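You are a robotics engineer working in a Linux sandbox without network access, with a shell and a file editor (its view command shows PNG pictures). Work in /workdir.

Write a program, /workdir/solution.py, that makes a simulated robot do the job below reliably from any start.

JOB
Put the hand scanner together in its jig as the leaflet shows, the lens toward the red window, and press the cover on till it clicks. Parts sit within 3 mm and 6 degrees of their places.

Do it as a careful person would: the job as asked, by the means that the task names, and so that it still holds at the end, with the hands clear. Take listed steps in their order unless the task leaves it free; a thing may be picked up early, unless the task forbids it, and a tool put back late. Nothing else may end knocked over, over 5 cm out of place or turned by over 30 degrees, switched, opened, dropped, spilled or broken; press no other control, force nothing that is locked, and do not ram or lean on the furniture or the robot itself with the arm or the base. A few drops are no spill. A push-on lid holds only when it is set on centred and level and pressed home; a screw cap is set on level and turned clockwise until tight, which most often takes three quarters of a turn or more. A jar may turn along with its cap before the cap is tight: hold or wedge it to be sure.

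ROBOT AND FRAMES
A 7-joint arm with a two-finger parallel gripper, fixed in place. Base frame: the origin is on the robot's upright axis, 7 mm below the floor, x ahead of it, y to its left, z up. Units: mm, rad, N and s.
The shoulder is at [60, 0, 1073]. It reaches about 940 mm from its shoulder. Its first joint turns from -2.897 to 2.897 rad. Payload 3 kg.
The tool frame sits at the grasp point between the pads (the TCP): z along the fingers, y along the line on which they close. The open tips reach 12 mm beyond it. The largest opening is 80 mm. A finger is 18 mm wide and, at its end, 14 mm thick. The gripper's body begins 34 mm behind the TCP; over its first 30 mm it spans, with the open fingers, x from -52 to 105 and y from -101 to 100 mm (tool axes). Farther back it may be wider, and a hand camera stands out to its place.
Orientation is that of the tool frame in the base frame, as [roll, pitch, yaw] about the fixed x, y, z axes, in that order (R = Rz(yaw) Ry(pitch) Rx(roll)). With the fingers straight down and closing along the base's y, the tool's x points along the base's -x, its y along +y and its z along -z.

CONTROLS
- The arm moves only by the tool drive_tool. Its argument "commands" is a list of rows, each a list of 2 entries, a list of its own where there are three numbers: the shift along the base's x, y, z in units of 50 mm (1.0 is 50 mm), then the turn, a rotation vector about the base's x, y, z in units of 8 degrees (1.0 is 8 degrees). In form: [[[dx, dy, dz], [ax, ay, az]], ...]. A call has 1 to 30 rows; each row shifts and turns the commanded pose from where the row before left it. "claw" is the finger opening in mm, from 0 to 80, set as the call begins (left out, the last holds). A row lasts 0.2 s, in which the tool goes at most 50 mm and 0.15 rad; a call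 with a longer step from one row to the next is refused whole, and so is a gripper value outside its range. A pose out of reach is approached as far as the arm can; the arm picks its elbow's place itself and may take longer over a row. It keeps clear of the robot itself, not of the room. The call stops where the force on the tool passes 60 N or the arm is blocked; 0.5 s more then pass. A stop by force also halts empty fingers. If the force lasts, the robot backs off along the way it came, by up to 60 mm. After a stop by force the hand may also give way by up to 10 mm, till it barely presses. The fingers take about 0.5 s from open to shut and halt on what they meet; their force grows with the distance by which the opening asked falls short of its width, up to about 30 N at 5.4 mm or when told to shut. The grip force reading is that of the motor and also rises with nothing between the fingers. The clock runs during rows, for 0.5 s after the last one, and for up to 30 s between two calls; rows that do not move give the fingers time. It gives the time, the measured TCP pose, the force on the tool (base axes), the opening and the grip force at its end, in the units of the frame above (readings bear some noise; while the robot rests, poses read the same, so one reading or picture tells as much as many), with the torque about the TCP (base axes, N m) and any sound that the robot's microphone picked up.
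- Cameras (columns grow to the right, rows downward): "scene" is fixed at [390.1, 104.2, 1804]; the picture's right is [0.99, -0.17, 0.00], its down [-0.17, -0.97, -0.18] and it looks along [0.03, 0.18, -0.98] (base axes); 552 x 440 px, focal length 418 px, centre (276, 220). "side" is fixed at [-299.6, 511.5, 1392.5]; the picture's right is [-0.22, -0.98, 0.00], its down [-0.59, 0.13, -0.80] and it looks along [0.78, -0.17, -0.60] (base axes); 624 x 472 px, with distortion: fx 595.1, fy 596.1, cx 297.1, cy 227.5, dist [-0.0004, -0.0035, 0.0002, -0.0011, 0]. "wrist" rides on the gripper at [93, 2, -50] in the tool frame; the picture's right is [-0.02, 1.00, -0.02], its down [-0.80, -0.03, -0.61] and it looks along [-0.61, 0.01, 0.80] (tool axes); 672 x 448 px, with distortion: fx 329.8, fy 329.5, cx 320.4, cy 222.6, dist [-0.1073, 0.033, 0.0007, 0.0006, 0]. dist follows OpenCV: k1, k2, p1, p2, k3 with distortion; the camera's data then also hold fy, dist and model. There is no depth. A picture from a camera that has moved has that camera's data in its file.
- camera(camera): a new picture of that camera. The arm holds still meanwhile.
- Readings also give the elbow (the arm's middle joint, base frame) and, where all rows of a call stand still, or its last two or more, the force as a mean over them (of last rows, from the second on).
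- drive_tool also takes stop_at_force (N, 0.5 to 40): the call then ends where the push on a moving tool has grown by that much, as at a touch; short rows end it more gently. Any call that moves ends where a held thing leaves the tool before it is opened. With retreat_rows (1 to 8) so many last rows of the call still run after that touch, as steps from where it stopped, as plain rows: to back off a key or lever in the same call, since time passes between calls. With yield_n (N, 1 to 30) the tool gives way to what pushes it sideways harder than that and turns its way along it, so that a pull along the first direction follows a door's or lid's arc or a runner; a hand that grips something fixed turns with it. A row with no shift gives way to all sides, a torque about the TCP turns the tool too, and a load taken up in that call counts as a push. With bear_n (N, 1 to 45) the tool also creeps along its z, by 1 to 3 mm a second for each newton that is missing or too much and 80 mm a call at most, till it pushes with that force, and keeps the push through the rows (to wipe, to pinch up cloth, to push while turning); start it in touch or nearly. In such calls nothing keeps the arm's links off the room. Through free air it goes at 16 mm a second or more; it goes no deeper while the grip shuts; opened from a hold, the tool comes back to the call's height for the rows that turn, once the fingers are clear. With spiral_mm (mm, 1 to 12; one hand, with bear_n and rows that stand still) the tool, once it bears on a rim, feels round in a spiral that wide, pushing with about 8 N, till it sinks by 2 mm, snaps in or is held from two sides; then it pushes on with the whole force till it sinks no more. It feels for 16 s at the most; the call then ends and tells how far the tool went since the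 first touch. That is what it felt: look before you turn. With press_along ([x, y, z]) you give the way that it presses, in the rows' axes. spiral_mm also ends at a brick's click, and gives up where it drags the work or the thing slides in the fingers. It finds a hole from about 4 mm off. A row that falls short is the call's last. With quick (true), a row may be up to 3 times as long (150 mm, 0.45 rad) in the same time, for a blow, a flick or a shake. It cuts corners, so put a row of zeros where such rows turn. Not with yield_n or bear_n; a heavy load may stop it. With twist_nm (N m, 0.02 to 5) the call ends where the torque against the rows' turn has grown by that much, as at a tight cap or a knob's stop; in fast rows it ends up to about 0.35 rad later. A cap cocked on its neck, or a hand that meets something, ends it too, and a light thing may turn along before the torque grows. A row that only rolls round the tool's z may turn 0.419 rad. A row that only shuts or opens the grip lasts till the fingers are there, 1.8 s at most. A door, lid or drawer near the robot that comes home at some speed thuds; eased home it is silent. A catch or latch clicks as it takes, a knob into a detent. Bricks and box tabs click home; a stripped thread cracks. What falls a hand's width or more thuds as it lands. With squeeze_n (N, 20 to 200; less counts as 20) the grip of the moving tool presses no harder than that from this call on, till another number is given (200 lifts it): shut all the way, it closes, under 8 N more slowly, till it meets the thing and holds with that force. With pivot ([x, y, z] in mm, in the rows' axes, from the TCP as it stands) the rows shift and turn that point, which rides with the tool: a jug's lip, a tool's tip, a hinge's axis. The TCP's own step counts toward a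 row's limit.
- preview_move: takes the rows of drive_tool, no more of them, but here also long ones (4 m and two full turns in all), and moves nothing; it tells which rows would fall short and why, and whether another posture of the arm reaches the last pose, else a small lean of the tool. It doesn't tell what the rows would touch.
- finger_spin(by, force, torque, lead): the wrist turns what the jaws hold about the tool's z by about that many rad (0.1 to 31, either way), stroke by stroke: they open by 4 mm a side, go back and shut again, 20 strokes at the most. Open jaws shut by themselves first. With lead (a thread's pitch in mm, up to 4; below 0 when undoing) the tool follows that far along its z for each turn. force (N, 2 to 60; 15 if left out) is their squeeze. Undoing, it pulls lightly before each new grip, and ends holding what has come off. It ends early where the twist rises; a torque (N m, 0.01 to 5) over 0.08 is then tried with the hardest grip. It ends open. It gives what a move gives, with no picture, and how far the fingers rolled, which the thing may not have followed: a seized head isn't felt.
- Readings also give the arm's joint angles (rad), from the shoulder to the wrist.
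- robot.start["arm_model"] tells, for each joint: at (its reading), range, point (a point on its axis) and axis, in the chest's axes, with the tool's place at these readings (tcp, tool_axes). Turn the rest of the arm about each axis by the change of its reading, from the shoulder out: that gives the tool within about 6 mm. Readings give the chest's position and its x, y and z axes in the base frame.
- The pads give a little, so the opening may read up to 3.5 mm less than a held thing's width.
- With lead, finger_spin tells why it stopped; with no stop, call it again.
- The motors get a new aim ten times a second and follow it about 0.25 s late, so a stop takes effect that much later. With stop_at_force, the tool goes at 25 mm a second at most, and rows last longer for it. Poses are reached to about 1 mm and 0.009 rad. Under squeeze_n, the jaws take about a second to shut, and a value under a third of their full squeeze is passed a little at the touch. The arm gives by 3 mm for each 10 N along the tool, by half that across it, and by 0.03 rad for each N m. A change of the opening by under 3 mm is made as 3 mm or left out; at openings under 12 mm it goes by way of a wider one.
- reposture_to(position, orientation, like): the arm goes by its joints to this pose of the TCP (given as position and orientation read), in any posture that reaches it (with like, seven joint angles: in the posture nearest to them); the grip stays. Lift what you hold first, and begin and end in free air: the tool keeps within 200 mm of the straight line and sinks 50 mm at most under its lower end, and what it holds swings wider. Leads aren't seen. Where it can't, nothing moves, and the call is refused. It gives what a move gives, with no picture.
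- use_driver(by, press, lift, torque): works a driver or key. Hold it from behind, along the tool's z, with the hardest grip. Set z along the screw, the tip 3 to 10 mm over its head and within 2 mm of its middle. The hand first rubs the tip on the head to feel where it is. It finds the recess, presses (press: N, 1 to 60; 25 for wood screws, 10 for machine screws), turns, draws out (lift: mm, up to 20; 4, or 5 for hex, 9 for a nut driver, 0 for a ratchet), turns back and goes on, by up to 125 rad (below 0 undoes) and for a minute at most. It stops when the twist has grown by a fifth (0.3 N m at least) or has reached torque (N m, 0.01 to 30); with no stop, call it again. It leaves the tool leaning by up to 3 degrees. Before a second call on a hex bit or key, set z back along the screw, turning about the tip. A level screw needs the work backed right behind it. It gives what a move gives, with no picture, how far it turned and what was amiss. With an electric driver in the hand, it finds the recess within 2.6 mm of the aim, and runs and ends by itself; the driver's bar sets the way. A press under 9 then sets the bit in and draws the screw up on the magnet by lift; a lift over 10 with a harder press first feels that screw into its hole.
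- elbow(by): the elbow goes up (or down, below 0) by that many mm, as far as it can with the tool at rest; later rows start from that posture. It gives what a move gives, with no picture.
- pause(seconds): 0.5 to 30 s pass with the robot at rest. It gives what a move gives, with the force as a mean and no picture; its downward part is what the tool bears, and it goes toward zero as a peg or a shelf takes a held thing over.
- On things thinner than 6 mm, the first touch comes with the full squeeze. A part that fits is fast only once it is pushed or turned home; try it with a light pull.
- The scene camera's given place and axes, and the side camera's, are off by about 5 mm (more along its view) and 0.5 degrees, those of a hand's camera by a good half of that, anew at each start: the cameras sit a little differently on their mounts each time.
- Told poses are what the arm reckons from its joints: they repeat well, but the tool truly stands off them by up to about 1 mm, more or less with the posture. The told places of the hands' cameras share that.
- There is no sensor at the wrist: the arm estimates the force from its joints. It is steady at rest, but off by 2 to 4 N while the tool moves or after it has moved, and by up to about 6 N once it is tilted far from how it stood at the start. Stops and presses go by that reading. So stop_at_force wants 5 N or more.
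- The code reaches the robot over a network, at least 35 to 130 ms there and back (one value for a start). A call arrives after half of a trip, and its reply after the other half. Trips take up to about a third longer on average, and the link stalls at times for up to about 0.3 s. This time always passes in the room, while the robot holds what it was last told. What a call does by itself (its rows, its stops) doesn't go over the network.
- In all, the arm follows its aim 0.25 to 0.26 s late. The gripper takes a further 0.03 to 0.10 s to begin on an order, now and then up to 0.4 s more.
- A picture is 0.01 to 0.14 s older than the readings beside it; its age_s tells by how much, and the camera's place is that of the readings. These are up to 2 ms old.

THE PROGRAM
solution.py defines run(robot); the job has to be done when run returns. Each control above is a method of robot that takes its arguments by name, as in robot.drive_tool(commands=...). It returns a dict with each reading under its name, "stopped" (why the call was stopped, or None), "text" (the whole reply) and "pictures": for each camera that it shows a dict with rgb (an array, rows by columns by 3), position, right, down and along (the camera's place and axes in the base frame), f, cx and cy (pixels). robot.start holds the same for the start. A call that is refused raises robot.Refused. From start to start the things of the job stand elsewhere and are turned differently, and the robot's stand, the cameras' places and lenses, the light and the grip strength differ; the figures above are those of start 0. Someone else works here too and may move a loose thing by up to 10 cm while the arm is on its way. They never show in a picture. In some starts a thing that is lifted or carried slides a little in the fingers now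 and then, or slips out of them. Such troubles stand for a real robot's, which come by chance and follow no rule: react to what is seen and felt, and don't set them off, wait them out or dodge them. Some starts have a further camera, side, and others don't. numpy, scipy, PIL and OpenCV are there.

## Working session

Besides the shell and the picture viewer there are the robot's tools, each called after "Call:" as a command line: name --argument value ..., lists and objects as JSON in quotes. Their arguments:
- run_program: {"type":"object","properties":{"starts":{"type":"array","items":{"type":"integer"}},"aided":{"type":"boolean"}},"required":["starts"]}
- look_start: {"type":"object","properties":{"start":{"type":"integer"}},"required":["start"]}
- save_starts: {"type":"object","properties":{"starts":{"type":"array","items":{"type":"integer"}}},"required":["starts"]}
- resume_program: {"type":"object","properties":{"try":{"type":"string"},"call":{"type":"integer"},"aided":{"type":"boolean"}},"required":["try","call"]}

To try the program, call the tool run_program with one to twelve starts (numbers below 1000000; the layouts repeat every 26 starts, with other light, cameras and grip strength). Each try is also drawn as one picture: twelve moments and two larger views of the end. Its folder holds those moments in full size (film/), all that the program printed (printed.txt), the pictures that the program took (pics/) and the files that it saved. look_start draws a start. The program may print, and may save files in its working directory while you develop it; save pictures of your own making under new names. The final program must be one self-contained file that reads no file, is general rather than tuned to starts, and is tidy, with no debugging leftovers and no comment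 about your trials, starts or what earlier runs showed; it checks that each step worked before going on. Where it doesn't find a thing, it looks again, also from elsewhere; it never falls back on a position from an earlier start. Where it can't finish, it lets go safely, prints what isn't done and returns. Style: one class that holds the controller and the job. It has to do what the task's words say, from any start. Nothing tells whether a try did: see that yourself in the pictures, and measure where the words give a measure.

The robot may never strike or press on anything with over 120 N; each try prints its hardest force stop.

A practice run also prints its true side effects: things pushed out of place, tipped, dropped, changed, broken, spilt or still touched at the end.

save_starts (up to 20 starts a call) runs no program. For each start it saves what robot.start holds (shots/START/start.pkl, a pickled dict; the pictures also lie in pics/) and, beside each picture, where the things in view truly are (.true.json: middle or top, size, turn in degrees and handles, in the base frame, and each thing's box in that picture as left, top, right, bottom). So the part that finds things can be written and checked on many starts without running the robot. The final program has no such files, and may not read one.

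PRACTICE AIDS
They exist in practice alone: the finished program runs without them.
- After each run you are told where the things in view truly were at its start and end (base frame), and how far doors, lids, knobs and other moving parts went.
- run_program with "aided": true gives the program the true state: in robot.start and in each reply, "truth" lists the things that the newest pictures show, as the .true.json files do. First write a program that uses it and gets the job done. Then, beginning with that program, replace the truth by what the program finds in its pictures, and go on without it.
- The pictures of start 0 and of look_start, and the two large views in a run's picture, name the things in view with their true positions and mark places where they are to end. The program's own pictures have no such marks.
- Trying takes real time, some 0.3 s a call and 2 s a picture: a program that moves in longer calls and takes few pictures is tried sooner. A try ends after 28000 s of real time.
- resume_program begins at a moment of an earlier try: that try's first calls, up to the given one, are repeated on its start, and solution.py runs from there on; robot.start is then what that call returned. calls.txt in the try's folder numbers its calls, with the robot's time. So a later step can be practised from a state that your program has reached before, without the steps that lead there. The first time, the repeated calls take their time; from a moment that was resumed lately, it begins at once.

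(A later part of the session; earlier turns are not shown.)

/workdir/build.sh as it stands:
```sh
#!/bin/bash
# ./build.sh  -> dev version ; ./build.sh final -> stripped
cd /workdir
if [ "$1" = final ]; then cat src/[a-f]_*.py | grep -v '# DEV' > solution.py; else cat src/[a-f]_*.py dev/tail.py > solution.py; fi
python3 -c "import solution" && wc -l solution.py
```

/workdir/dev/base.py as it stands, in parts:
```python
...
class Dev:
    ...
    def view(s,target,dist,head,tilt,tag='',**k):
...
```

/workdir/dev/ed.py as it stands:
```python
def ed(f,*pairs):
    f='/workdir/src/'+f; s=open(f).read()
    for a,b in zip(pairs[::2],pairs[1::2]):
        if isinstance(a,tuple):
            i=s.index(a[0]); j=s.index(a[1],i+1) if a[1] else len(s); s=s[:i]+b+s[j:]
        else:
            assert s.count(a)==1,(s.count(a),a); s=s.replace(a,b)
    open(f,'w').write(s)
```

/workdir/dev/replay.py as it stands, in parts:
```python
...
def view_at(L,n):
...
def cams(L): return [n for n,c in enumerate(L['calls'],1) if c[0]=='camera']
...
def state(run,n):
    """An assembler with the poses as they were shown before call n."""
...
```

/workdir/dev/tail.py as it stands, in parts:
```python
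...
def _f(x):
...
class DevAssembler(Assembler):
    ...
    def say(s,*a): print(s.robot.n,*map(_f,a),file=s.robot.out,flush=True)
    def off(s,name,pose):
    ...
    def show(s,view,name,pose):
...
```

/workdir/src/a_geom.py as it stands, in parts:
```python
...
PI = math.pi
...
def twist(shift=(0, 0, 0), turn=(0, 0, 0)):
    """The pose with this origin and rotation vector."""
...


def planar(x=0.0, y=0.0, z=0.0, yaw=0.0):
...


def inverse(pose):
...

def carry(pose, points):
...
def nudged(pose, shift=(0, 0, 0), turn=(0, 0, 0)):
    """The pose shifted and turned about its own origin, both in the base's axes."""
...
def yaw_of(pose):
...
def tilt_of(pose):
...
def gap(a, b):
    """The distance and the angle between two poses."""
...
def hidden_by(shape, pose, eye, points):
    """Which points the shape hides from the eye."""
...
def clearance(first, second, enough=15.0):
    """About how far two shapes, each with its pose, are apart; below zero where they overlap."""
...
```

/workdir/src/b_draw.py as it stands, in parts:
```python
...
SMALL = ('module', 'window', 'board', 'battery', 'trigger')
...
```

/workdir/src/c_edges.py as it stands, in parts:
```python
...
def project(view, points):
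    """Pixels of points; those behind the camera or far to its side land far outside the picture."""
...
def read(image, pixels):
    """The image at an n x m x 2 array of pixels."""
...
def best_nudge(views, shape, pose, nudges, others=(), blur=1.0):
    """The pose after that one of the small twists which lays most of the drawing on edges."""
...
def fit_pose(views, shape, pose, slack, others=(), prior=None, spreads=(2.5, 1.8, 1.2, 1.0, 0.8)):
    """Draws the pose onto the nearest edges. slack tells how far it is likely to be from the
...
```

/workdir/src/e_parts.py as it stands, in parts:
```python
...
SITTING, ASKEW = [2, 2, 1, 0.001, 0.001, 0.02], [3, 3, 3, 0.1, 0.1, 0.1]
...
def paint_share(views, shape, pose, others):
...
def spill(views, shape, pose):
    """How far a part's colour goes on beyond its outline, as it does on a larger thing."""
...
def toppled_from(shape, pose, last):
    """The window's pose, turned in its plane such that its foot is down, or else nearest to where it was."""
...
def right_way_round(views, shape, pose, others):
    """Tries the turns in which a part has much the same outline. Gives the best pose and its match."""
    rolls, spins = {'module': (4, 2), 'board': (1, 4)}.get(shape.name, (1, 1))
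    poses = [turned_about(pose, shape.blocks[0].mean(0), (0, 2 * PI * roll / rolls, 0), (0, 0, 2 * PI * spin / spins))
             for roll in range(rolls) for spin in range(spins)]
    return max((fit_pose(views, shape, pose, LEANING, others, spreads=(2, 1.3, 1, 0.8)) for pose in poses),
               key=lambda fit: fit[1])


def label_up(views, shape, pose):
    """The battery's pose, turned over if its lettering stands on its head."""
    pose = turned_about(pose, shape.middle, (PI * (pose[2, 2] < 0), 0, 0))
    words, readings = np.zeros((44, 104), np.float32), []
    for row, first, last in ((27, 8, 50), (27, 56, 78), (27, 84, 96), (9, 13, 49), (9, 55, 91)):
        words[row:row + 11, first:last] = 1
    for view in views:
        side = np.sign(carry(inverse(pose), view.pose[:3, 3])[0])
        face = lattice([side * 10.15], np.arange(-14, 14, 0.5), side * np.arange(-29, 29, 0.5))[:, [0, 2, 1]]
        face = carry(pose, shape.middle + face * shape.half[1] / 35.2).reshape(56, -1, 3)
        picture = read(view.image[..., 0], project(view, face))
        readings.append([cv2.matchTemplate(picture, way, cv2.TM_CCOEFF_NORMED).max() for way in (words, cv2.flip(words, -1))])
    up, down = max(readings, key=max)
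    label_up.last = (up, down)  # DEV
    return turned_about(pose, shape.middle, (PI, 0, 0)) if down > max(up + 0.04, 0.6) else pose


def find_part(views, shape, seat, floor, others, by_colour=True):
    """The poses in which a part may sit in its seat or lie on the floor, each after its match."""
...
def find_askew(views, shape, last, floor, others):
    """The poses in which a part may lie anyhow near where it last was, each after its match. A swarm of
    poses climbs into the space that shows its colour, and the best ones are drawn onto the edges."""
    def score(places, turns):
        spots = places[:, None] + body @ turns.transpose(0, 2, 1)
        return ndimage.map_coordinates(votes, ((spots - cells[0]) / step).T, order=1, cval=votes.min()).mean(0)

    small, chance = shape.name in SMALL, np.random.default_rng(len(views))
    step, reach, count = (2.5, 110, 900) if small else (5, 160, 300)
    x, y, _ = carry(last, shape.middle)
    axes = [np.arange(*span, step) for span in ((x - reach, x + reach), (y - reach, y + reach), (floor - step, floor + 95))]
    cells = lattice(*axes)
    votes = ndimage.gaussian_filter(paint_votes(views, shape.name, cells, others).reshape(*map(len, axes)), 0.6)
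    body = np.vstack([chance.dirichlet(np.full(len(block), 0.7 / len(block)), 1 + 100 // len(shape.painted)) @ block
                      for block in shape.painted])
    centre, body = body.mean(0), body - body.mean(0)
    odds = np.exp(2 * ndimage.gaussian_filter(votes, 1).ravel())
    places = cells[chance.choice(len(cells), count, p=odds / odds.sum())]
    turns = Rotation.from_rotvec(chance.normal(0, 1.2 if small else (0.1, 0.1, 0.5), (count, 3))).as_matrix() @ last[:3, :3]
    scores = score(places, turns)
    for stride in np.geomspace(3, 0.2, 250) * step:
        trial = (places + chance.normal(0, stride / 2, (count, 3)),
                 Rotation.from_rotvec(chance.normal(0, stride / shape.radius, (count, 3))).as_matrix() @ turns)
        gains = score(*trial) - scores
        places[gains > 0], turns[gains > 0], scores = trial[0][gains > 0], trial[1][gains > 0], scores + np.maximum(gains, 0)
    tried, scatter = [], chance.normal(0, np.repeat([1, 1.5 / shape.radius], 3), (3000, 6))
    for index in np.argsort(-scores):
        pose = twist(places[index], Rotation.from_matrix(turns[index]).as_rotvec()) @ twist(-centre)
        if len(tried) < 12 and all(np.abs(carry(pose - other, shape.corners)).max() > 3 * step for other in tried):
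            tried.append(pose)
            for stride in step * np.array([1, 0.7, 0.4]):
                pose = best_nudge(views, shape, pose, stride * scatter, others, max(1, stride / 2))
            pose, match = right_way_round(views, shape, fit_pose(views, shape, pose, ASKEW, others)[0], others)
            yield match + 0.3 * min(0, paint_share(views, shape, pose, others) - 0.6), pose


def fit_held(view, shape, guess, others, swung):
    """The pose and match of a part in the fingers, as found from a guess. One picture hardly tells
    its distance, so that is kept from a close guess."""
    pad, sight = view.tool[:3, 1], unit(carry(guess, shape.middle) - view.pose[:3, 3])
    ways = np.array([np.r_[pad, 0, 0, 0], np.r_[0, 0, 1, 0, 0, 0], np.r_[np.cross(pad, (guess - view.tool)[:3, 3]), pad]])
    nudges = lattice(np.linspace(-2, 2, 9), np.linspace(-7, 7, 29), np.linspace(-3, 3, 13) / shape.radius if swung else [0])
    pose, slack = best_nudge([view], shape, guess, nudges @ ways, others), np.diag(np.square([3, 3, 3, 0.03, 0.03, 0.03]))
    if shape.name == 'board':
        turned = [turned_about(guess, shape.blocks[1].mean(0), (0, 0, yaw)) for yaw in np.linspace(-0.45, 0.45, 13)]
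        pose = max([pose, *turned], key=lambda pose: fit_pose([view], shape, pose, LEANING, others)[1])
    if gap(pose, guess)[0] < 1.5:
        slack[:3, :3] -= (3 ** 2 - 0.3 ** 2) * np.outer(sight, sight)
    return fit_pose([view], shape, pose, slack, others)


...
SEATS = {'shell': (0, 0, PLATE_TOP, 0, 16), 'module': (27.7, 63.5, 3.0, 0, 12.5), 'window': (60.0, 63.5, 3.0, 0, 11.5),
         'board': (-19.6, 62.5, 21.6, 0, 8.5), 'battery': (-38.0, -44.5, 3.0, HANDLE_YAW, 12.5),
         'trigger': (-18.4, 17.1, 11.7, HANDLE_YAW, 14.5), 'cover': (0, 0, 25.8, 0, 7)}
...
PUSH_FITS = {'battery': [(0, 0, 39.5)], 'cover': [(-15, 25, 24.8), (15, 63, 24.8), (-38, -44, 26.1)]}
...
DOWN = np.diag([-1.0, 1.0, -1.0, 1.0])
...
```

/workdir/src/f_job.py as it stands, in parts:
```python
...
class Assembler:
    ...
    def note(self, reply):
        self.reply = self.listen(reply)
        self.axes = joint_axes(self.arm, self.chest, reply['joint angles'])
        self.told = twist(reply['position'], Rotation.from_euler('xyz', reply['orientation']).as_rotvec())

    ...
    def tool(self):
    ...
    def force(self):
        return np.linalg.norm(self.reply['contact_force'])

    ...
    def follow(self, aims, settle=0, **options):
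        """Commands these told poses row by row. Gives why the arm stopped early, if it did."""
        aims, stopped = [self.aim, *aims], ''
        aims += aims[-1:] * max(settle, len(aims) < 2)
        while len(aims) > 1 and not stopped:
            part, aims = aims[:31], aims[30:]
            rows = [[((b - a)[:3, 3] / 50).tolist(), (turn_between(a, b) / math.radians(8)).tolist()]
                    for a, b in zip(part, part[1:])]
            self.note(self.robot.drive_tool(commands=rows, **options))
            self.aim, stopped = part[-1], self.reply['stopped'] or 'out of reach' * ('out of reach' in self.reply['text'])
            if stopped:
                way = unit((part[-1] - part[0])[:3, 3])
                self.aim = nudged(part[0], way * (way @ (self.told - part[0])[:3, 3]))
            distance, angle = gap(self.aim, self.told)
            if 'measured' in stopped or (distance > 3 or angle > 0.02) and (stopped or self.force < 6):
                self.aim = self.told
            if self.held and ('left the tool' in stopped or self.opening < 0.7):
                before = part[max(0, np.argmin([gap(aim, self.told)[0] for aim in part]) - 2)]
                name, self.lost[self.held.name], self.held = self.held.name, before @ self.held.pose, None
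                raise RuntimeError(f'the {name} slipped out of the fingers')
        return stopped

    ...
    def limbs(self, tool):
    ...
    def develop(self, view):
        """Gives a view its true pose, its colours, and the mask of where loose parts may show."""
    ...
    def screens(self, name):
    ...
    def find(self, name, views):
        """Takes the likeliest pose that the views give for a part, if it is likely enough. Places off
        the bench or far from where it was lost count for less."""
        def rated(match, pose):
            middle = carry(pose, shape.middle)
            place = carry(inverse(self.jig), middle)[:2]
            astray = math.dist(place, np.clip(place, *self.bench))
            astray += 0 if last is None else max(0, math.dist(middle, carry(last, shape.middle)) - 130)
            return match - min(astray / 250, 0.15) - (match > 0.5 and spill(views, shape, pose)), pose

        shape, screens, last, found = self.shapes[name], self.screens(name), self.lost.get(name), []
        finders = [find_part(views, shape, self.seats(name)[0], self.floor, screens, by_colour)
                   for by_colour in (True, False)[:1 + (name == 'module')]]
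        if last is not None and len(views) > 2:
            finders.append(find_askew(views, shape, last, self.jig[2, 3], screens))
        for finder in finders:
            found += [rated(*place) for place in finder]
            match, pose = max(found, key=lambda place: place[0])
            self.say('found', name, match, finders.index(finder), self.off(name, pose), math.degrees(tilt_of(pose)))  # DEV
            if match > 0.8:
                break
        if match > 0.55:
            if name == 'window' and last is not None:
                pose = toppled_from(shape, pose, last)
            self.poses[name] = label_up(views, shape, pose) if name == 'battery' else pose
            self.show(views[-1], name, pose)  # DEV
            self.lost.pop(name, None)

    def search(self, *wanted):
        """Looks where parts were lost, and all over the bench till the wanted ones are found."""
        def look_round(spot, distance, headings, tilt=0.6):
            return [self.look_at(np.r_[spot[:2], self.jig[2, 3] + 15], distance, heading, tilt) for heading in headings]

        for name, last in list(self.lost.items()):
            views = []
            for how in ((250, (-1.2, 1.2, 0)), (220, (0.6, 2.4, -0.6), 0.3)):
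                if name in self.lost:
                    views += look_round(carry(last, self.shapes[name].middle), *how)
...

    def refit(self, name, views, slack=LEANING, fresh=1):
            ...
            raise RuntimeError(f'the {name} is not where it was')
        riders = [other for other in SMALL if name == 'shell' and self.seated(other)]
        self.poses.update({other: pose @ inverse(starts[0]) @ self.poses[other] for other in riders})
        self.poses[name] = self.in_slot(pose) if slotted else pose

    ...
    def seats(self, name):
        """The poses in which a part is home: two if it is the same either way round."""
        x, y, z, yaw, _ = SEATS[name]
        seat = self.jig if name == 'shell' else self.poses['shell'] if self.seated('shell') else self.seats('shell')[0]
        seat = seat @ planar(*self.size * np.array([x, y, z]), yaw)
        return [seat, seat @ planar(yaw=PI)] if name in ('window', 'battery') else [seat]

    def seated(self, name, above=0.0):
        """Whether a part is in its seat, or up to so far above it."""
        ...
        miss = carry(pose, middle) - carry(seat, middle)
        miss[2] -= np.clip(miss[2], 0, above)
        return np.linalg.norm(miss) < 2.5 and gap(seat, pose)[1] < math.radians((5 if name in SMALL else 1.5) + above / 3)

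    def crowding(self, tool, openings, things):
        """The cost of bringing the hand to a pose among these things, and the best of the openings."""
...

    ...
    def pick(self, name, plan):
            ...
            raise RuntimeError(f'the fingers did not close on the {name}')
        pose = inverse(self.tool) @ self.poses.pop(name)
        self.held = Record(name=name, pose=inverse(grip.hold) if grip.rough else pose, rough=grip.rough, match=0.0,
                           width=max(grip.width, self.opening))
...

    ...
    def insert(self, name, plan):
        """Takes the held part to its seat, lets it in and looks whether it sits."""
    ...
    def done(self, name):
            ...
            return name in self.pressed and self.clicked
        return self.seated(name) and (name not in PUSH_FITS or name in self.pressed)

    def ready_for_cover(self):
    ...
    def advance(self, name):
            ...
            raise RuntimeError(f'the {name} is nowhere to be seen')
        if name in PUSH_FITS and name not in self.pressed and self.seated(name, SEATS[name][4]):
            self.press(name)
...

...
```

```bash
cd /workdir; for r in runs/02[1-3]_start*; do awk -v r=$(basename $r) '$2=="found" && $1>30 {k=$1" "$3; if(!(k in L)) o[++n]=k; L[k]=$0} END{for(i=1;i<=n;i++) print r, L[o[i]]}' $r/say.txt; done | sed 's/_start/_/; s/found //; s/true //' | awk '!($1=="023_37" && $2>170) && !($1=="023_26" && $3=="shell" && $2>262) && !($1=="022_0" && $2>110) && $1!="023_32" && !($4>0.8 && $5==0)' | cut -c1-80 
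```

```text
021_3 47 shell 0.72 1 [[-0.2 0.2 0.6] -0.1 10] 10.22
021_3 93 module 0.58 2 [[0.3 -0.4 -0.5] -30.2 180] 179.04
021_3 112 module 0.72 2 [[-0.5 -0.5 -0.5] -0.6 90] 89.80
021_4 46 shell 0.73 1 [[-0.7 -0.2 0.6] 0.1 10] 9.77
021_4 100 module 0.80 2 [[-1.1 0.0 -0.2] -0.3 0] 0.27
021_4 122 module 0.80 2 [[-0.0 -0.8 -0.5] -5.7 45] 44.37
021_4 169 window 0.48 1 [[-2.9 2.6 -4.8] 106.6 75] 106.77
021_4 176 window 0.81 1 [[-0.3 0.1 0.1] 123.0 75] 109.84
021_4 203 window 0.67 1 [[-1.6 0.5 0.9] -180.0 90] 89.49
022_0 47 shell 0.78 1 [[0.0 -0.2 -0.3] -0.4 7] 7.26
022_0 91 module 0.34 2 [[15.5 1.8 -10.4] 0.2 53] 0.22
022_0 98 module 0.34 2 [[24.9 9.5 -14.1] -1.6 53] 90.20
022_0 102 module 0.36 1 [[-0.4 18.3 -15.4] 145.1 53] 90.10
022_0 106 module 0.22 1 [[-41.8 -34.0 -14.0] -125.7 53] 90.03
022_0 110 module 0.29 1 [[-49.7 62.0 -22.1] 86.2 53] 90.08
022_4 47 shell 0.76 1 [[0.8 -0.4 0.3] -0.4 12] 11.80
022_4 95 module 0.80 0 [[0.1 -1.2 -0.7] -0.8 0] 0.32
022_4 117 module 0.78 2 [[0.6 -1.1 -0.5] -4.7 37] 35.87
022_4 256 battery 0.92 1 [[-0.2 -0.4 -0.2] 0.4 70] 69.00
022_4 406 cover 0.80 1 [[0.4 -0.5 0.1] -4.6 33] 33.35
023_26 231 cover 0.78 1 [[-1.1 0.4 -0.3] -3.0 26] 26.18
023_26 255 shell 0.39 1 [[44.4 -45.9 -2.9] -3.9 5] 31.95
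023_26 255 battery 0.72 1 [[-1.2 0.8 -0.2] -180.0 5] 5.14
023_26 262 shell 0.39 1 [[2.2 4.9 -6.5] -0.3 5] 0.48
023_26 377 battery 0.75 1 [[-1.1 0.4 -0.2] -28.0 5] 174.67
023_26 384 battery 0.76 1 [[-0.9 0.4 -0.3] -0.0 5] 5.72
023_26 391 battery 0.81 1 [[-1.0 0.3 -0.3] 159.6 5] 174.60
023_30 96 module 0.64 2 [[-0.6 0.1 0.2] -0.3 90] 90.14
023_30 121 module 0.77 2 [[-0.1 -0.2 0.2] -0.4 90] 90.23
023_30 140 module 0.72 2 [[-0.3 0.5 0.2] 0.2 90] 90.68
023_30 163 module 0.75 2 [[-0.2 0.8 0.1] 0.8 90] 90.52
023_30 188 module 0.80 2 [[-0.4 -0.1 0.2] -0.3 0] 0.17
023_34 247 trigger 0.77 1 [[-0.4 1.0 -0.1] 83.2 90] 89.92
023_34 275 trigger 0.79 1 [[-0.8 1.5 -0.4] 83.2 90] 89.86
023_35 137 window 0.82 1 [[-0.8 0.6 0.3] 179.7 52] 37.88
023_37 164 board 0.59 1 [[10.5 11.8 -19.8] -179.8 17] 121.38
```

```bash
cd /workdir; export OMP_NUM_THREADS=1 OPENBLAS_NUM_THREADS=1; cat > /tmp/e.py <<'E'
import sys; sys.path.insert(0,'dev')
from ed import ed
ed('e_parts.py',"{'module': (4, 2), 'board': (1, 4)}","{'module': (4, 2), 'board': (2, 4)}",
"np.random.default_rng(len(views))","np.random.default_rng(int(views[-1].image.sum()))",
("    tried, scatter = [], chance.normal(","def fit_held("),
'''    tried, scatter = [], chance.normal(0, np.repeat([1, 1.5 / shape.radius], 3), (3000, 6))
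    guesses = [last, *(nudged(last, *np.split(3 * nudge, 2)) for nudge in scatter[:5])]
    guesses += [twist(places[i], Rotation.from_matrix(turns[i]).as_rotvec()) @ twist(-centre) for i in np.argsort(-scores)]
    for pose in guesses:
        if len(tried) < 32 and all(np.abs(carry(pose - other, shape.corners)).max() > 2.5 * step for other in tried):
            tried.append(pose)
            for stride in step * np.array([1, 0.7, 0.4]):
                pose = best_nudge(views, shape, pose, stride * scatter, others, max(1, stride / 2))
            pose, match = right_way_round(views, shape, fit_pose(views, shape, pose, ASKEW, others)[0], others)
            yield match + 0.3 * min(0, paint_share(views, shape, pose, others) - 0.6), pose


''')
ed('f_job.py',("        shape, screens, last, found = self.shapes[name]","    def search("),
'''        shape, screens, last, match = self.shapes[name], self.screens(name), self.lost.get(name), -math.inf
        finders = [find_part(views, shape, self.seats(name)[0], self.floor, screens, by_colour)
                   for by_colour in (True, False)[:1 + (name == 'module')]]
        askew = find_askew(views, shape, last, self.jig[2, 3], screens) if last is not None and len(views) > 2 else ()
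        for count, places in enumerate(itertools.chain(finders, ([place] for place in askew))):
            for rating, place in itertools.starmap(rated, places):
                if rating > match:
                    match, pose = rating, place
                    winner = count  # DEV
            if match > 0.8 and not len(finders) <= count < 16:
                break
        self.say('found', name, match, winner, self.off(name, pose), math.degrees(tilt_of(pose)))  # DEV
        if match > (0.7 if last is not None and len(views) == 3 else 0.55):
            if name == 'window' and last is not None:
                pose = toppled_from(shape, pose, last)
            self.poses[name] = label_up(views, shape, pose, screens) if name == 'battery' else pose
            self.show(views[-1], name, pose)  # DEV
            self.lost.pop(name, None)

''')
E
python3 /tmp/e.py; sed -i 's/def label_up(views, shape, pose):/def label_up(views, shape, pose, others):/' src/e_parts.py; ./build.sh; cd dev; (python3 fnd.py 023_37:board:164 022_0:module:91 022_0:module:98+ 021_4:window:169 021_4:module:122 > /tmp/a.txt &  python3 fnd.py 023_26:shell:255 023_26:battery:377  023_26:cover:231 022_4:battery:256 > /tmp/b.txt; wait); cat /tmp/a.txt /tmp/b.txt
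```

```text
1919 solution.py
023_37:board:164
   0.59 0 [true [10.5 11.8 -19.8] -179.7 17] 121.38 18s
022_0:module:91
   0.76 14 [true [0.1 -0.3 -0.4] 10.3 53] 52.78 21s
022_0:module:98+
   0.80 11 [true [-0.0 -0.2 -0.7] 10.3 53] 53.30 36s
021_4:window:169
   0.78 22 [true [-0.1 0.1 0.1] -23.5 75] 70.54 8s
021_4:module:122
   0.80 17 [true [-0.0 -0.8 -0.5] -5.6 45] 44.40 19s
023_26:shell:255
   0.57 2 [true [-0.8 0.9 0.1] -0.2 5] 5.08 18s
023_26:battery:377
   0.75 9 [true [-1.1 0.4 -0.3] -43.0 5] 174.37 8s
023_26:cover:231
   0.78 5 [true [-1.1 0.4 -0.3] -3.0 26] 26.29 14s
022_4:battery:256
   0.92 9 [true [-0.2 -0.4 -0.2] -179.6 70] 69.08 6s
```

View /workdir/v/a.png

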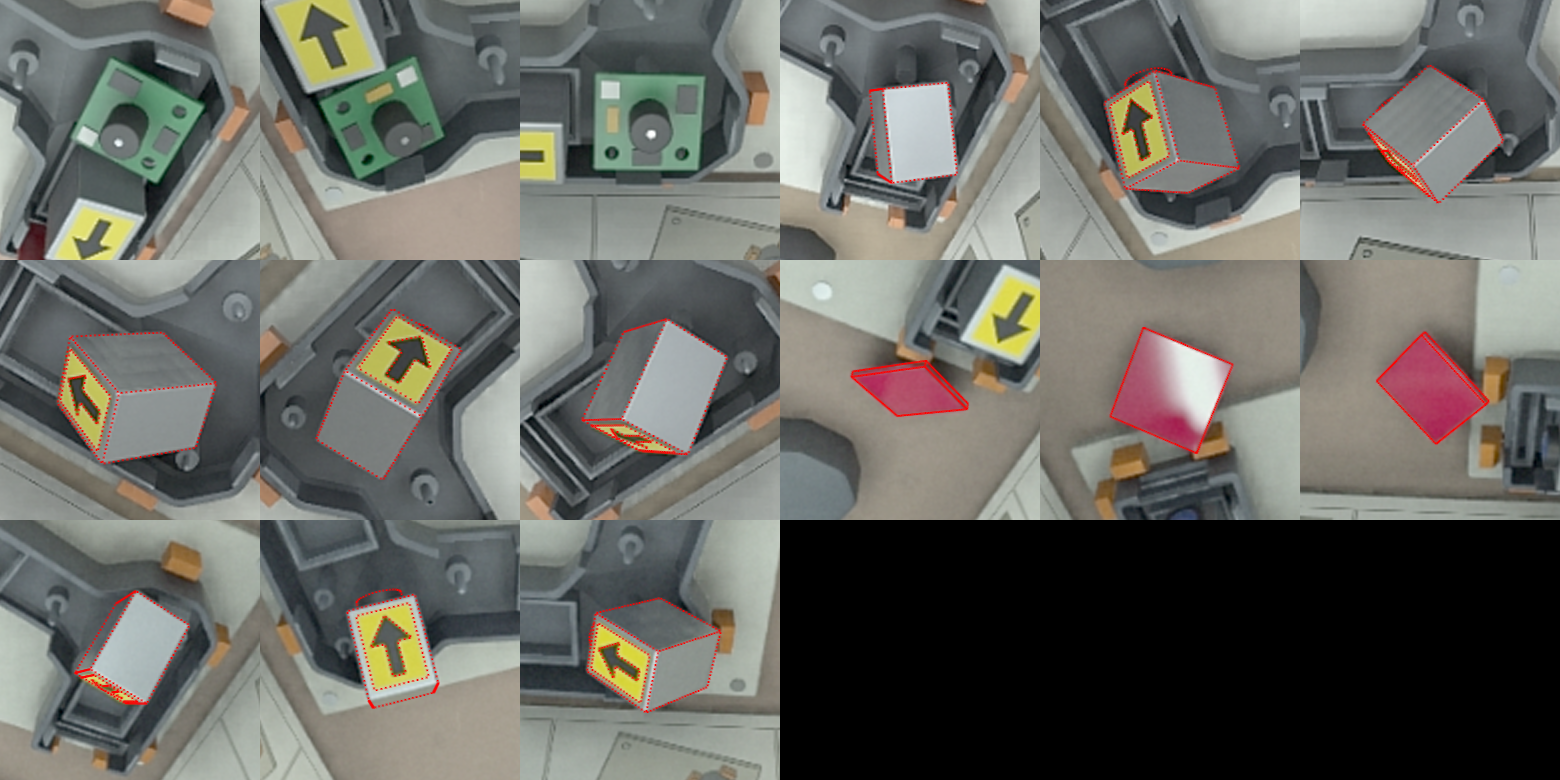

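```bash
cd /workdir/dev; export OMP_NUM_THREADS=1 OPENBLAS_NUM_THREADS=1; cat > t1.py <<'E'
from replay import *
a,L=state('023_start37',164); name='board'; last=a.poses.pop(name); S=a.shapes[name]
views=[a.develop(view_at(L,n)) for n in [n for n in cams(L) if n<=164][-3:]]; sc=a.screens(name)
print(a.off(name,last),S.radius)
for m,p in find_askew(views,S,last,a.jig[2,3],sc): print('%.2f'%m,solution._f(a.off(name,p)),round(math.degrees(tilt_of(p))),'%.2f %.2f'%(paint_share(views,S,p,sc),spill(views,S,p)))
t=a.robot.truth[name]
for az in np.arange(8)*PI/4:
    P=twist(t['centre'],(0.3*math.cos(az),0.3*math.sin(az),0))@planar(yaw=math.radians(t['yaw']))@twist(-S.middle)
    P,m=fit_pose(views,S,P,ASKEW,sc); print(az,m,solution._f(a.off(name,P)),round(math.degrees(tilt_of(P))),'%.2f %.2f'%(paint_share(views,S,P,sc),spill(views,S,P)))
E
python3 t1.py
```

```text
['true', array([ 2.7,  1.2, -4.3]), -2.461168386934947, 17] 27.10638672341851
0.86 [true [0.2 -0.4 0.5] -0.3 17] 16 0.68 0.00
0.86 [true [0.2 -0.4 0.5] -0.3 17] 16 0.68 0.00
0.86 [true [0.2 -0.4 0.5] -0.3 17] 16 0.68 0.00
0.86 [true [0.2 -0.4 0.5] -0.3 17] 16 0.68 0.00
0.86 [true [0.2 -0.4 0.5] -0.3 17] 16 0.68 0.00
0.43 [true [1.9 3.1 -14.1] -107.4 17] 138 0.55 0.15
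0.39 [true [16.7 2.4 -10.2] -135.3 17] 55 0.53 0.22
0.42 [true [0.9 2.9 -19.0] 0.2 17] 135 0.60 0.16
0.41 [true [14.6 6.4 -11.2] 43.8 17] 63 0.60 0.18
0.38 [true [9.9 7.5 -2.6] -43.2 17] 61 0.54 0.20
0.37 [true [3.4 -2.3 -10.8] 108.5 17] 111 0.48 0.19
0.42 [true [5.3 -1.6 -18.6] -70.6 17] 129 0.56 0.19
0.49 [true [-0.1 -1.4 -9.5] 58.3 17] 135 0.53 0.23
0.46 [true [0.9 -0.2 -10.0] -106.9 17] 139 0.55 0.21
0.44 [true [3.2 -1.1 -18.0] 158.1 17] 152 0.57 0.12
0.37 [true [17.4 -0.6 -5.0] 48.3 17] 67 0.51 0.14
0.49 [true [-0.8 0.7 -11.9] 17.9 17] 128 0.57 0.14
0.38 [true [1.6 7.5 -20.8] 175.1 17] 129 0.50 0.22
0.41 [true [1.8 -4.5 -17.9] 121.2 17] 137 0.60 0.18
0.39 [true [0.7 2.4 -12.0] -91.5 17] 131 0.50 0.27
0.41 [true [4.4 0.4 -14.6] -100.0 17] 135 0.58 0.17
0.48 [true [-0.0 0.1 -9.7] -9.1 17] 135 0.51 0.27
0.34 [true [4.5 3.3 -18.9] 79.5 17] 117 0.53 0.18
0.42 [true [0.7 13.4 -9.1] -82.5 17] 84 0.56 0.18
0.41 [true [2.8 1.0 -11.7] -0.2 17] 131 0.51 0.23
0.51 [true [0.4 13.8 -15.0] -81.6 17] 98 0.62 0.17
0.43 [true [3.0 12.2 -9.2] 90.1 17] 87 0.57 0.17
0.51 [true [-1.3 0.8 -11.6] -58.6 17] 131 0.58 0.11
0.41 [true [-2.1 -2.2 -12.4] 130.0 17] 139 0.55 0.27
0.42 [true [-3.0 -7.0 -15.7] 99.5 17] 127 0.58 0.15
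0.37 [true [3.0 3.7 -8.1] 78.9 17] 63 0.58 0.31
0.48 [true [4.7 11.8 -10.3] -3.3 17] 102 0.63 0.18
0.0 0.8380468659948825 [true [0.2 -0.3 0.5] -0.3 17] 16 0.68 0.00
0.7853981633974483 0.42491872764516486 [true [0.7 0.3 -0.6] -0.4 17] 18 0.63 0.04
1.5707963267948966 0.329879630559315 [true [0.7 0.3 -0.4] -1.5 17] 15 0.58 0.13
2.356194490192345 0.35962627755914545 [true [0.8 0.2 -0.8] -1.9 17] 19 0.56 0.21
3.141592653589793 0.3268721910732902 [true [-0.0 0.2 -0.4] 1.7 17] 16 0.57 0.19
3.9269908169872414 0.4083552360396092 [true [-0.0 1.0 0.3] 0.3 17] 15 0.63 0.08
4.71238898038469 0.8494526262137061 [true [0.2 -0.3 0.5] -0.3 17] 16 0.68 0.00
5.497787143782138 0.8620388309224886 [true [0.2 -0.4 0.5] -0.3 17] 16 0.68 0.00
```

```bash
cd /workdir; export OMP_NUM_THREADS=1 OPENBLAS_NUM_THREADS=1; cat > /tmp/e.py <<'E'
import sys; sys.path.insert(0,'dev')
from ed import ed
ed('e_parts.py',"centre, body = body.mean(0), body - body.mean(0)","centre, body = body.mean(0), (body - body.mean(0)) * (1 - 1.6 * step / shape.radius)")
E
python3 /tmp/e.py; ./build.sh; cd dev; (python3 fnd.py 023_37:board:164 023_37:board:171 023_37:board:178 022_0:module:91 021_4:window:169 021_4:module:122 023_35:window:137 > /tmp/a.txt &  python3 fnd.py 023_26:shell:255 022_4:module:117 022_4:cover:406 023_26:battery:377  023_26:cover:231 022_4:battery:256 022_4:shell:47 > /tmp/b.txt; wait); cat /tmp/a.txt /tmp/b.txt | paste - -
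```

```text
1919 solution.py
023_37:board:164	   0.86 14 [true [0.2 -0.4 0.5] -0.3 17] 16.46 14s
023_37:board:171	   0.87 9 [true [0.2 -0.5 0.9] -0.1 17] 16.11 14s
023_37:board:178	   0.87 9 [true [-0.1 -0.6 0.8] -0.1 17] 16.15 14s
022_0:module:91	   0.76 8 [true [0.1 -0.3 -0.4] 10.3 53] 52.77 23s
021_4:window:169	   0.78 18 [true [-0.1 0.1 0.1] 35.0 75] 73.87 9s
021_4:module:122	   0.80 9 [true [-0.0 -0.8 -0.5] -5.6 45] 44.48 18s
023_35:window:137	   0.82 12 [true [-0.8 0.6 0.3] -0.3 52] 37.90 6s
023_26:shell:255	   0.57 2 [true [-0.8 0.9 0.1] -0.2 5] 5.08 21s
022_4:module:117	   0.78 27 [true [0.6 -1.1 -0.5] -4.6 37] 35.79 26s
022_4:cover:406	   0.80 4 [true [0.4 -0.5 0.1] -4.6 33] 33.35 9s
023_26:battery:377	   0.75 8 [true [-1.1 0.4 -0.3] -43.9 5] 174.35 9s
023_26:cover:231	   0.78 5 [true [-1.1 0.4 -0.3] -3.0 26] 26.19 14s
022_4:battery:256	   0.92 11 [true [-0.2 -0.4 -0.2] -179.6 70] 69.07 6s
022_4:shell:47	   0.76 2 [true [0.8 -0.4 0.3] -0.4 12] 11.81 21s
```

```bash
cd /workdir; export OMP_NUM_THREADS=1 OPENBLAS_NUM_THREADS=1; cat > /tmp/e.py <<'E'
import sys; sys.path.insert(0,'dev')
from ed import ed
ed('e_parts.py',"    words, readings = np.zeros((44, 104), np.float32), []\n","    words, readings = np.zeros((44, 104), np.float32), [(0, 0)]\n",
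'''        picture = read(view.image[..., 0], project(view, face))
        readings.append([cv2.matchTemplate(picture, way, cv2.TM_CCOEFF_NORMED).max() for way in (words, cv2.flip(words, -1))])
''','''        if all(hidden_by(*other, view.pose[:3, 3], face[::5, ::5].reshape(-1, 3)).mean() < 0.15 for other in others):
            picture = read(view.image[..., 0], project(view, face))
            readings.append([cv2.matchTemplate(picture, way, cv2.TM_CCOEFF_NORMED).max() for way in (words, cv2.flip(words, -1))])
''')
ed('f_job.py',
"""        seat = self.jig if name == 'shell' else self.poses['shell'] if self.seated('shell') else self.seats('shell')[0]
        seat = seat @ planar""","""        seat = self.jig if name == 'shell' else self.seats('shell')[0]
        if name != 'shell' and 'shell' in self.poses and gap(seat, self.poses['shell'])[0] < 30:
            seat = self.poses['shell']
        seat = seat @ planar""",
"        miss[2] -= np.clip(miss[2], 0, above)\n        return np.linalg.norm(miss) < 2.5 and",
"        miss[2] -= np.clip(miss[2], 0, above)\n        return np.linalg.norm(miss / (2.5, 2.5, 3)) < 1 and",
"""        riders = [other for other in SMALL if name == 'shell' and self.seated(other)]
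        self.poses.update({other: pose @ inverse(starts[0]) @ self.poses[other] for other in riders})
""","""        self.poses.update({rider: pose @ inverse(starts[0]) @ self.poses[rider] for rider in self.riders(name)})
""",
"    def crowding(self",'''    def riders(self, name):
        """The parts that sit in this one."""
        return [other for other in SMALL if name == 'shell' and self.seated(other)]

    def crowding(self''',
"        pose = inverse(self.tool) @ self.poses.pop(name)\n","""        for rider in self.riders(name):
            del self.poses[rider]
        pose = inverse(self.tool) @ self.poses.pop(name)
""",
"        return self.seated(name) and (name not in PUSH_FITS or name in self.pressed)\n",
"        return name in self.pressed and self.seated(name, 2) if name in PUSH_FITS else self.seated(name)\n",
"        if name in PUSH_FITS and name not in self.pressed and self.seated(name, SEATS[name][4]):",
"        if (name == 'battery' or name == 'cover' and name not in self.pressed) and self.seated(name, SEATS[name][4]):")
E
python3 /tmp/e.py; ./build.sh; cd dev; cat > t2.py <<'E'
from replay import *
a,L=state('023_start28',223)
for n in (221,223,224,225,226,227):
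    c,k,o=L['calls'][n-1]; a.note(o); J=inverse(a.jig)
    print(n,len(k.get('commands',())),(J@a.tool)[:3,3],'yaw',round(math.degrees(yaw_of(J@a.tool@DOWN))),'tilt',round(math.degrees(tilt_of(a.tool@DOWN))),'F',J[:3,:3]@o['contact_force'],'M',J[:3,:3]@o['moment'],np.round(o['joint angles'],2).tolist())
    print('   ',{nm:round(min(clearance(x,t,60) for x in a.limbs(a.tool)),1) for nm,t in a.fixtures.items()})
print(np.round(np.array(L['calls'][222][1]['commands']).reshape(-1,6)*np.repeat([50,8],3),1))
print(L['calls'][222][2]['text']); print(a.arm['range'])
print((J@a.poses['cover'])[:3,3],math.degrees(yaw_of(J@a.poses['cover'])))
E
python3 t2.py; grep "leaflet" ../runs/023_start28/say.txt
```

```text
1927 solution.py
221 5 [222.   -5.9  31.4] yaw -129 tilt 0 F [-1.  -0.5 -0.4] M [-0.2 -0.2 -0.2] [0.19, 0.59, 0.1, 2.13, -0.13, 0.43, -2.62]
    {'jig': np.float64(47.0), 'leaflet': np.float64(59.2), 'bench': 60, 'wall': 60, 'left': 60, 'right': 60, 'tray': np.float64(51.9)}
223 30 [176.2  -9.4 109. ] yaw -170 tilt 3 F [ 3.  -2.1  4.4] M [-0.4 -0.3  0. ] [0.43, 0.39, -0.04, 2.18, -0.03, 0.61, -1.89]
    {'jig': 60, 'leaflet': np.float64(56.2), 'bench': 60, 'wall': 60, 'left': 60, 'right': 60, 'tray': 60}
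224 5 [175.4  -9.2 120.1] yaw -170 tilt 3 F [0.1 0.2 0.2] M [-0.2 -0.1 -0.1] [0.42, 0.36, -0.04, 2.18, -0.03, 0.63, -1.9]
    {'jig': 60, 'leaflet': np.float64(58.2), 'bench': 60, 'wall': 60, 'left': 60, 'right': 60, 'tray': 60}
225 1 [175.3  -9.3 120. ] yaw -170 tilt 3 F [-0.1  0.1 -0.2] M [-0.1 -0.1 -0.1] [0.42, 0.36, -0.04, 2.18, -0.03, 0.63, -1.9]
    {'jig': 60, 'leaflet': np.float64(58.2), 'bench': 60, 'wall': 60, 'left': 60, 'right': 60, 'tray': 60}
226 28 [164.6  -8.7 111.9] yaw -169 tilt 5 F [ 0.8 -1.1 -0.7] M [-0.3  0.2  0.2] [0.44, 0.38, -0.04, 2.17, -0.07, 0.64, -1.85]
    {'jig': 60, 'leaflet': 60, 'bench': 60, 'wall': 60, 'left': 60, 'right': 60, 'tray': 60}
227 30 [164.3  -9.  110.5] yaw -169 tilt 4 F [-1.  -0.7  0.6] M [-0.2 -0.1 -0.1] [0.44, 0.38, -0.03, 2.18, -0.06, 0.62, -1.86]
    {'jig': 60, 'leaflet': 60, 'bench': 60, 'wall': 60, 'left': 60, 'right': 60, 'tray': 60}
[[ 1.4  1.   7.1  0.   0.1 -0.2]
 [-1.7  2.4  8.   0.   0.  -1.8]
 [-3.3  4.8 -0.   0.   0.  -3.6]
 [-3.3  4.8 -0.   0.   0.  -3.6]
 [-3.3  4.8 -0.   0.   0.  -3.6]
 [-3.3  4.8  4.   0.   0.  -3.6]
 [-3.3  4.8 20.   0.   0.  -3.6]
 [-3.3  4.8 -0.   0.   0.  -3.6]
 [-3.3  4.8 18.   0.   0.  -3.6]
 [-3.3  4.8 -0.   0.   0.  -3.6]
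 [-3.3  4.8 -0.   0.   0.  -3.6]
 [-3.3  4.8 -0.   0.   0.  -3.6]
 [-3.3  4.8 -0.   0.   0.  -3.6]
 [-3.3  4.8 -0.   0.   0.  -3.6]
 [-3.3  4.8 -0.   0.   0.  -3.6]
 [-3.3  4.8 -0.   0.   0.  -3.6]
 [-3.3  4.8 -0.   0.   0.  -3.6]
 [-3.3  4.8 -0.   0.   0.  -3.6]
 [-3.3  4.8 -0.   0.   0.  -3.6]
 [-3.3  4.8 -0.   0.   0.  -3.6]
 [-3.3  4.8 -0.   0.   0.  -3.6]
 [-3.3  4.8 -0.   0.   0.  -3.6]
 [-3.3  4.8 -0.   0.   0.  -3.6]
 [-3.3  4.8 -0.   0.   0.  -3.6]
 [-3.3  4.8 -0.   0.   0.  -3.6]
 [-3.3  4.8 -0.   0.   0.  -3.6]
 [-3.3  4.8 -0.   0.   0.  -3.6]
 [-3.3  4.8 -0.   0.   0.  -3.6]
 [-3.3  4.8 -0.   0.   0.  -3.6]
 [-3.3  4.8 -0.   0.   0.  -3.6]]
time_s: 398.8
position: [575.1, 203.0, 846.7]
orientation: [3.093, -0.019, -0.84]
contact_force: [-0.2, -3.7, 4.4]
moment: [-0.41, 0.17, 0.04]
grip_width: 46.5
gripper_force: 29.5
joint angles: [0.426, 0.387, -0.044, 2.178, -0.03, 0.614, -1.892]
elbow: [239.8, 78.1, 1333.8]
joints allow a turn about the tool's z of: [4.712, -2.443]
chest position: [0.0, -0.2, 1073.0]
chest axes: [[1.0, 0.0, 0.0001], [0.0, 1.0, 0.0002], [-0.0001, -0.0002, 1.0]]
stops so far: 1, the hardest at 64 N
stopped in row 15: the force on the tool passed its limit at 64 N (the readings are from after the stop); the commanded pose is now the measured one
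[[-2.86234, 2.86234], [-1.72788, 1.72788], [-2.86234, 2.86234], [0.10472, 3.03687], [-2.86234, 2.86234], [-0.57596, 3.12414], [-3.64774, 2.07694]]
[188.4  -9.3  11.8] 155.08280133618587
27 leaflet err [2.0 1.7 0.2] 5.00 1.02
27 bench [-419.0 -141.0 419.0 243.0] leaflet [1.5 114.6] 439.00 tray [323.9 -50.9]
```

```bash
cd /workdir/dev; export OMP_NUM_THREADS=1 OPENBLAS_NUM_THREADS=1; ls ../runs/023_start28/film; cat > t2.py <<'E'
from replay import *
a,L=state('023_start28',223); J=inverse(a.jig)
for n in range(219,238):
    c,k,o=L['calls'][n-1]
    t=[t for t in o.get('truth') or () if 'cover' in t['name']]
    if c!='camera': a.note(o)
    print(n,c[:3],o.get('time_s'),(J@a.tool)[:3,3],o.get('grip_width'),o.get('heard'),[(carry(J,x['centre']),x['tilt']) for x in t])
E
python3 t2.py;  python3 see.py 023_start28 219 237 full
```

```text
00_0s.png
01_19s.png
02_83s.png
03_108s.png
04_129s.png
05_164s.png
06_196s.png
07_250s.png
08_295s.png
09_349s.png
10_444s.png
11_514s.png
219 cam None [ 177.  -196.7  292.6] None None [(array([190.4,  -9.6,  11.8]), 0)]
220 dri 391.6 [222.2  -5.6  19.5] 41.9 None [(array([188.7,  -8.6,  11.8]), 0)]
221 dri 393.1 [222.   -5.9  31.4] 41.9 None [(array([189. ,  -9.9,  23.8]), 0)]
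222 cam None [222.   -5.9  31.4] None None [(array([189. ,  -9.9,  23.8]), 0)]
223 dri 398.8 [176.2  -9.4 109. ] 46.5 None [(array([160.1,   2.3,  76.8]), 38)]
224 dri 400.4 [175.4  -9.2 120.1] 47.3 None [(array([159.3,   2.8,  87.8]), 38)]
225 dri 401.1 [175.3  -9.3 120. ] 47.3 None [(array([159.3,   2.8,  87.8]), 38)]
226 dri 403.1 [164.6  -8.7 111.9] 42.4 None [(array([160.5,   6.7,  80.8]), 45)]
227 dri 404.5 [164.3  -9.  110.5] 44.7 None [(array([160.5,   6.7,  79.8]), 44)]
228 dri 405.6 [163.5  -9.1 110.7] 47.8 None [(array([212.4,  -1. ,  14.8]), 2)]
229 dri 407.8 [163.4  -7.4 137.6] 47.8 None [(array([212.4,  -1. ,  14.8]), 2)]
230 dri 408.8 [163.8  -8.  177.5] 47.8 None [(array([212.4,  -1. ,  14.8]), 2)]
231 dri 415.4 [ 91.8 -19.9 166. ] 79.8 None [(array([212.4,  -1. ,  14.8]), 2)]
232 dri 416.8 [ 87.7 -20.7 165.1] 79.8 None [(array([212.4,  -1. ,  14.8]), 2)]
233 cam None [ 87.7 -20.7 165.1] None None [(array([212.4,  -1. ,  14.8]), 2)]
234 dri 423.4 [193.6   0.2 164.2] 79.8 None [(array([212.4,  -1. ,  14.8]), 2)]
235 cam None [193.6   0.2 164.2] None None [(array([212.4,  -1. ,  14.8]), 2)]
236 dri 427.3 [147.1 -45.8 163.1] 79.8 None [(array([212.4,  -1. ,  14.8]), 2)]
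237 cam None [147.1 -45.8 163.1] None None [(array([212.4,  -1. ,  14.8]), 2)]
```

View /workdir/v/a.png

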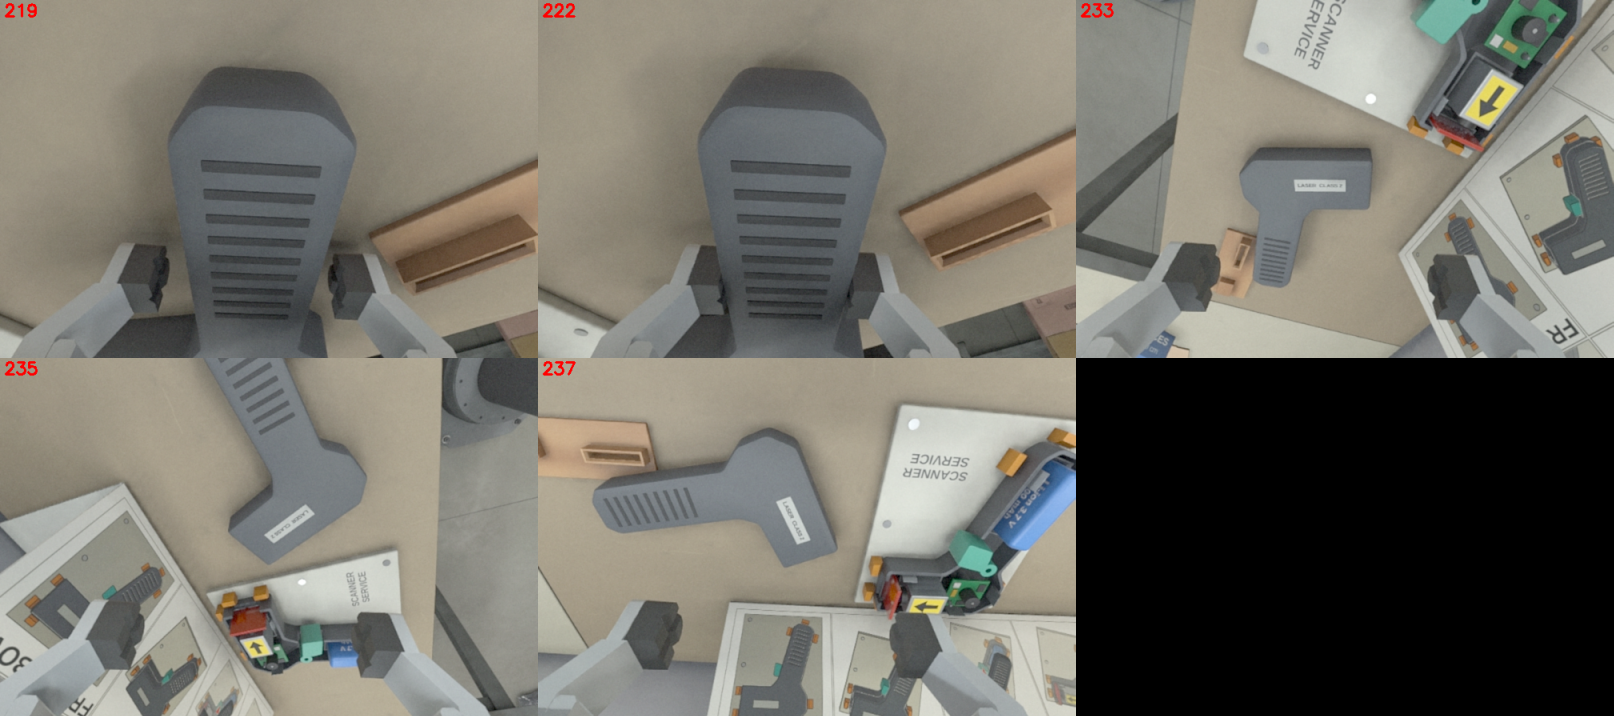

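```bash
cd /workdir; sed -n 1,62p src/b_draw.py | grep -n "cover" -B1 -A6 | cut -c1-170 | head -50; grep -h "PLAN cover" runs/0{19,2}*/say.txt | awk '{print $10,$11}' | sort | uniq -c | tr '\n' ';'; grep -h -B3 "slipped" runs/023*/say.txt | grep "!!" | cut -c1-40 | tr '\n' ';'
```

```text
1-# ---------------------------------------------------------------------------------- drawings
2:# At size 1, each standing on z = 0. The jig, the shell and the cover share their axes: x toward
3-# the window, y from the handle to the head.
4-
5-OUTLINE = np.array([(68.5, 34.6), (68.5, 92.5), (-38.8, 92.5), (-56.2, 75.3), (-56.2, 49.9), (-43.4, 30.0),
6-                    (-69.1, -75.4), (-60.0, -86.0), (-34.8, -92.2), (-24.1, -83.9), (2.1, 21.1), (12.3, 34.4)])
7-HANDLE_YAW = math.radians(-13.8)
8-PLATE_TOP = 8.0
--
13-SMALL = ('module', 'window', 'board', 'battery', 'trigger')
14:ORDER = ('shell', *SMALL, 'cover')
15-
16-
17-def jig_drawing():
18-    section = [(0, PLATE_TOP), (9.6, PLATE_TOP), (9.6, 23.7), (3.2, 23.7), (0, 18.8)]
19-    posts = [[carry(planar(x, y, 0, math.radians(facing)),
20-                    [(out, end * length / 2, z) for out, z in section for end in (-1, 1)])]
--
46-
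47:def cover_drawing():
48-    body = [np.vstack([level(OUTLINE[piece], 1.0), level(inset(OUTLINE, 1.2)[piece], 24.8)])
49-            for piece in ([0, 1, 2, 3, 4, 11], [4, 5, 10, 11], [5, 6, 7, 8, 9, 10])]
50-    ribs = [carry(planar(-28.7, -7.0, 0, HANDLE_YAW), level(rectangle(0, -8.6 * i, 28.1, 3.6), 26.1))
51-            for i in range(9)]
52-    return [body], [level(rectangle(19.5, 65.0, 47.7, 13.2), 24.9), *ribs]
53-
      2 15.4] 0.00;      4 15.5] 0.00;      3 15.9] 0.00;      1 16.0] 0.00;      2 16.2] 0.00;      3 16.3] 0.00;      2 19.4] 0.00;      1 22.3] 0.00;      1 25.1] 0.00;      2 26.6] 0.00;      1 27.0] 0.00;      3 27.3] 0.00;223   !! stopped in row 8: the held thin;248   !! stopped in row 5: the held thin;89   !! stopped in row 10: the held thin;132   !! stopped in row 24: the held thi;304   !! stopped in row 8: the held thin;215   !! stopped in row 5: the held thin;232   !! stopped in row 4: the held thin;336   !! stopped in row 6: the held thin;355   !! stopped in row 13: the held thi;
```

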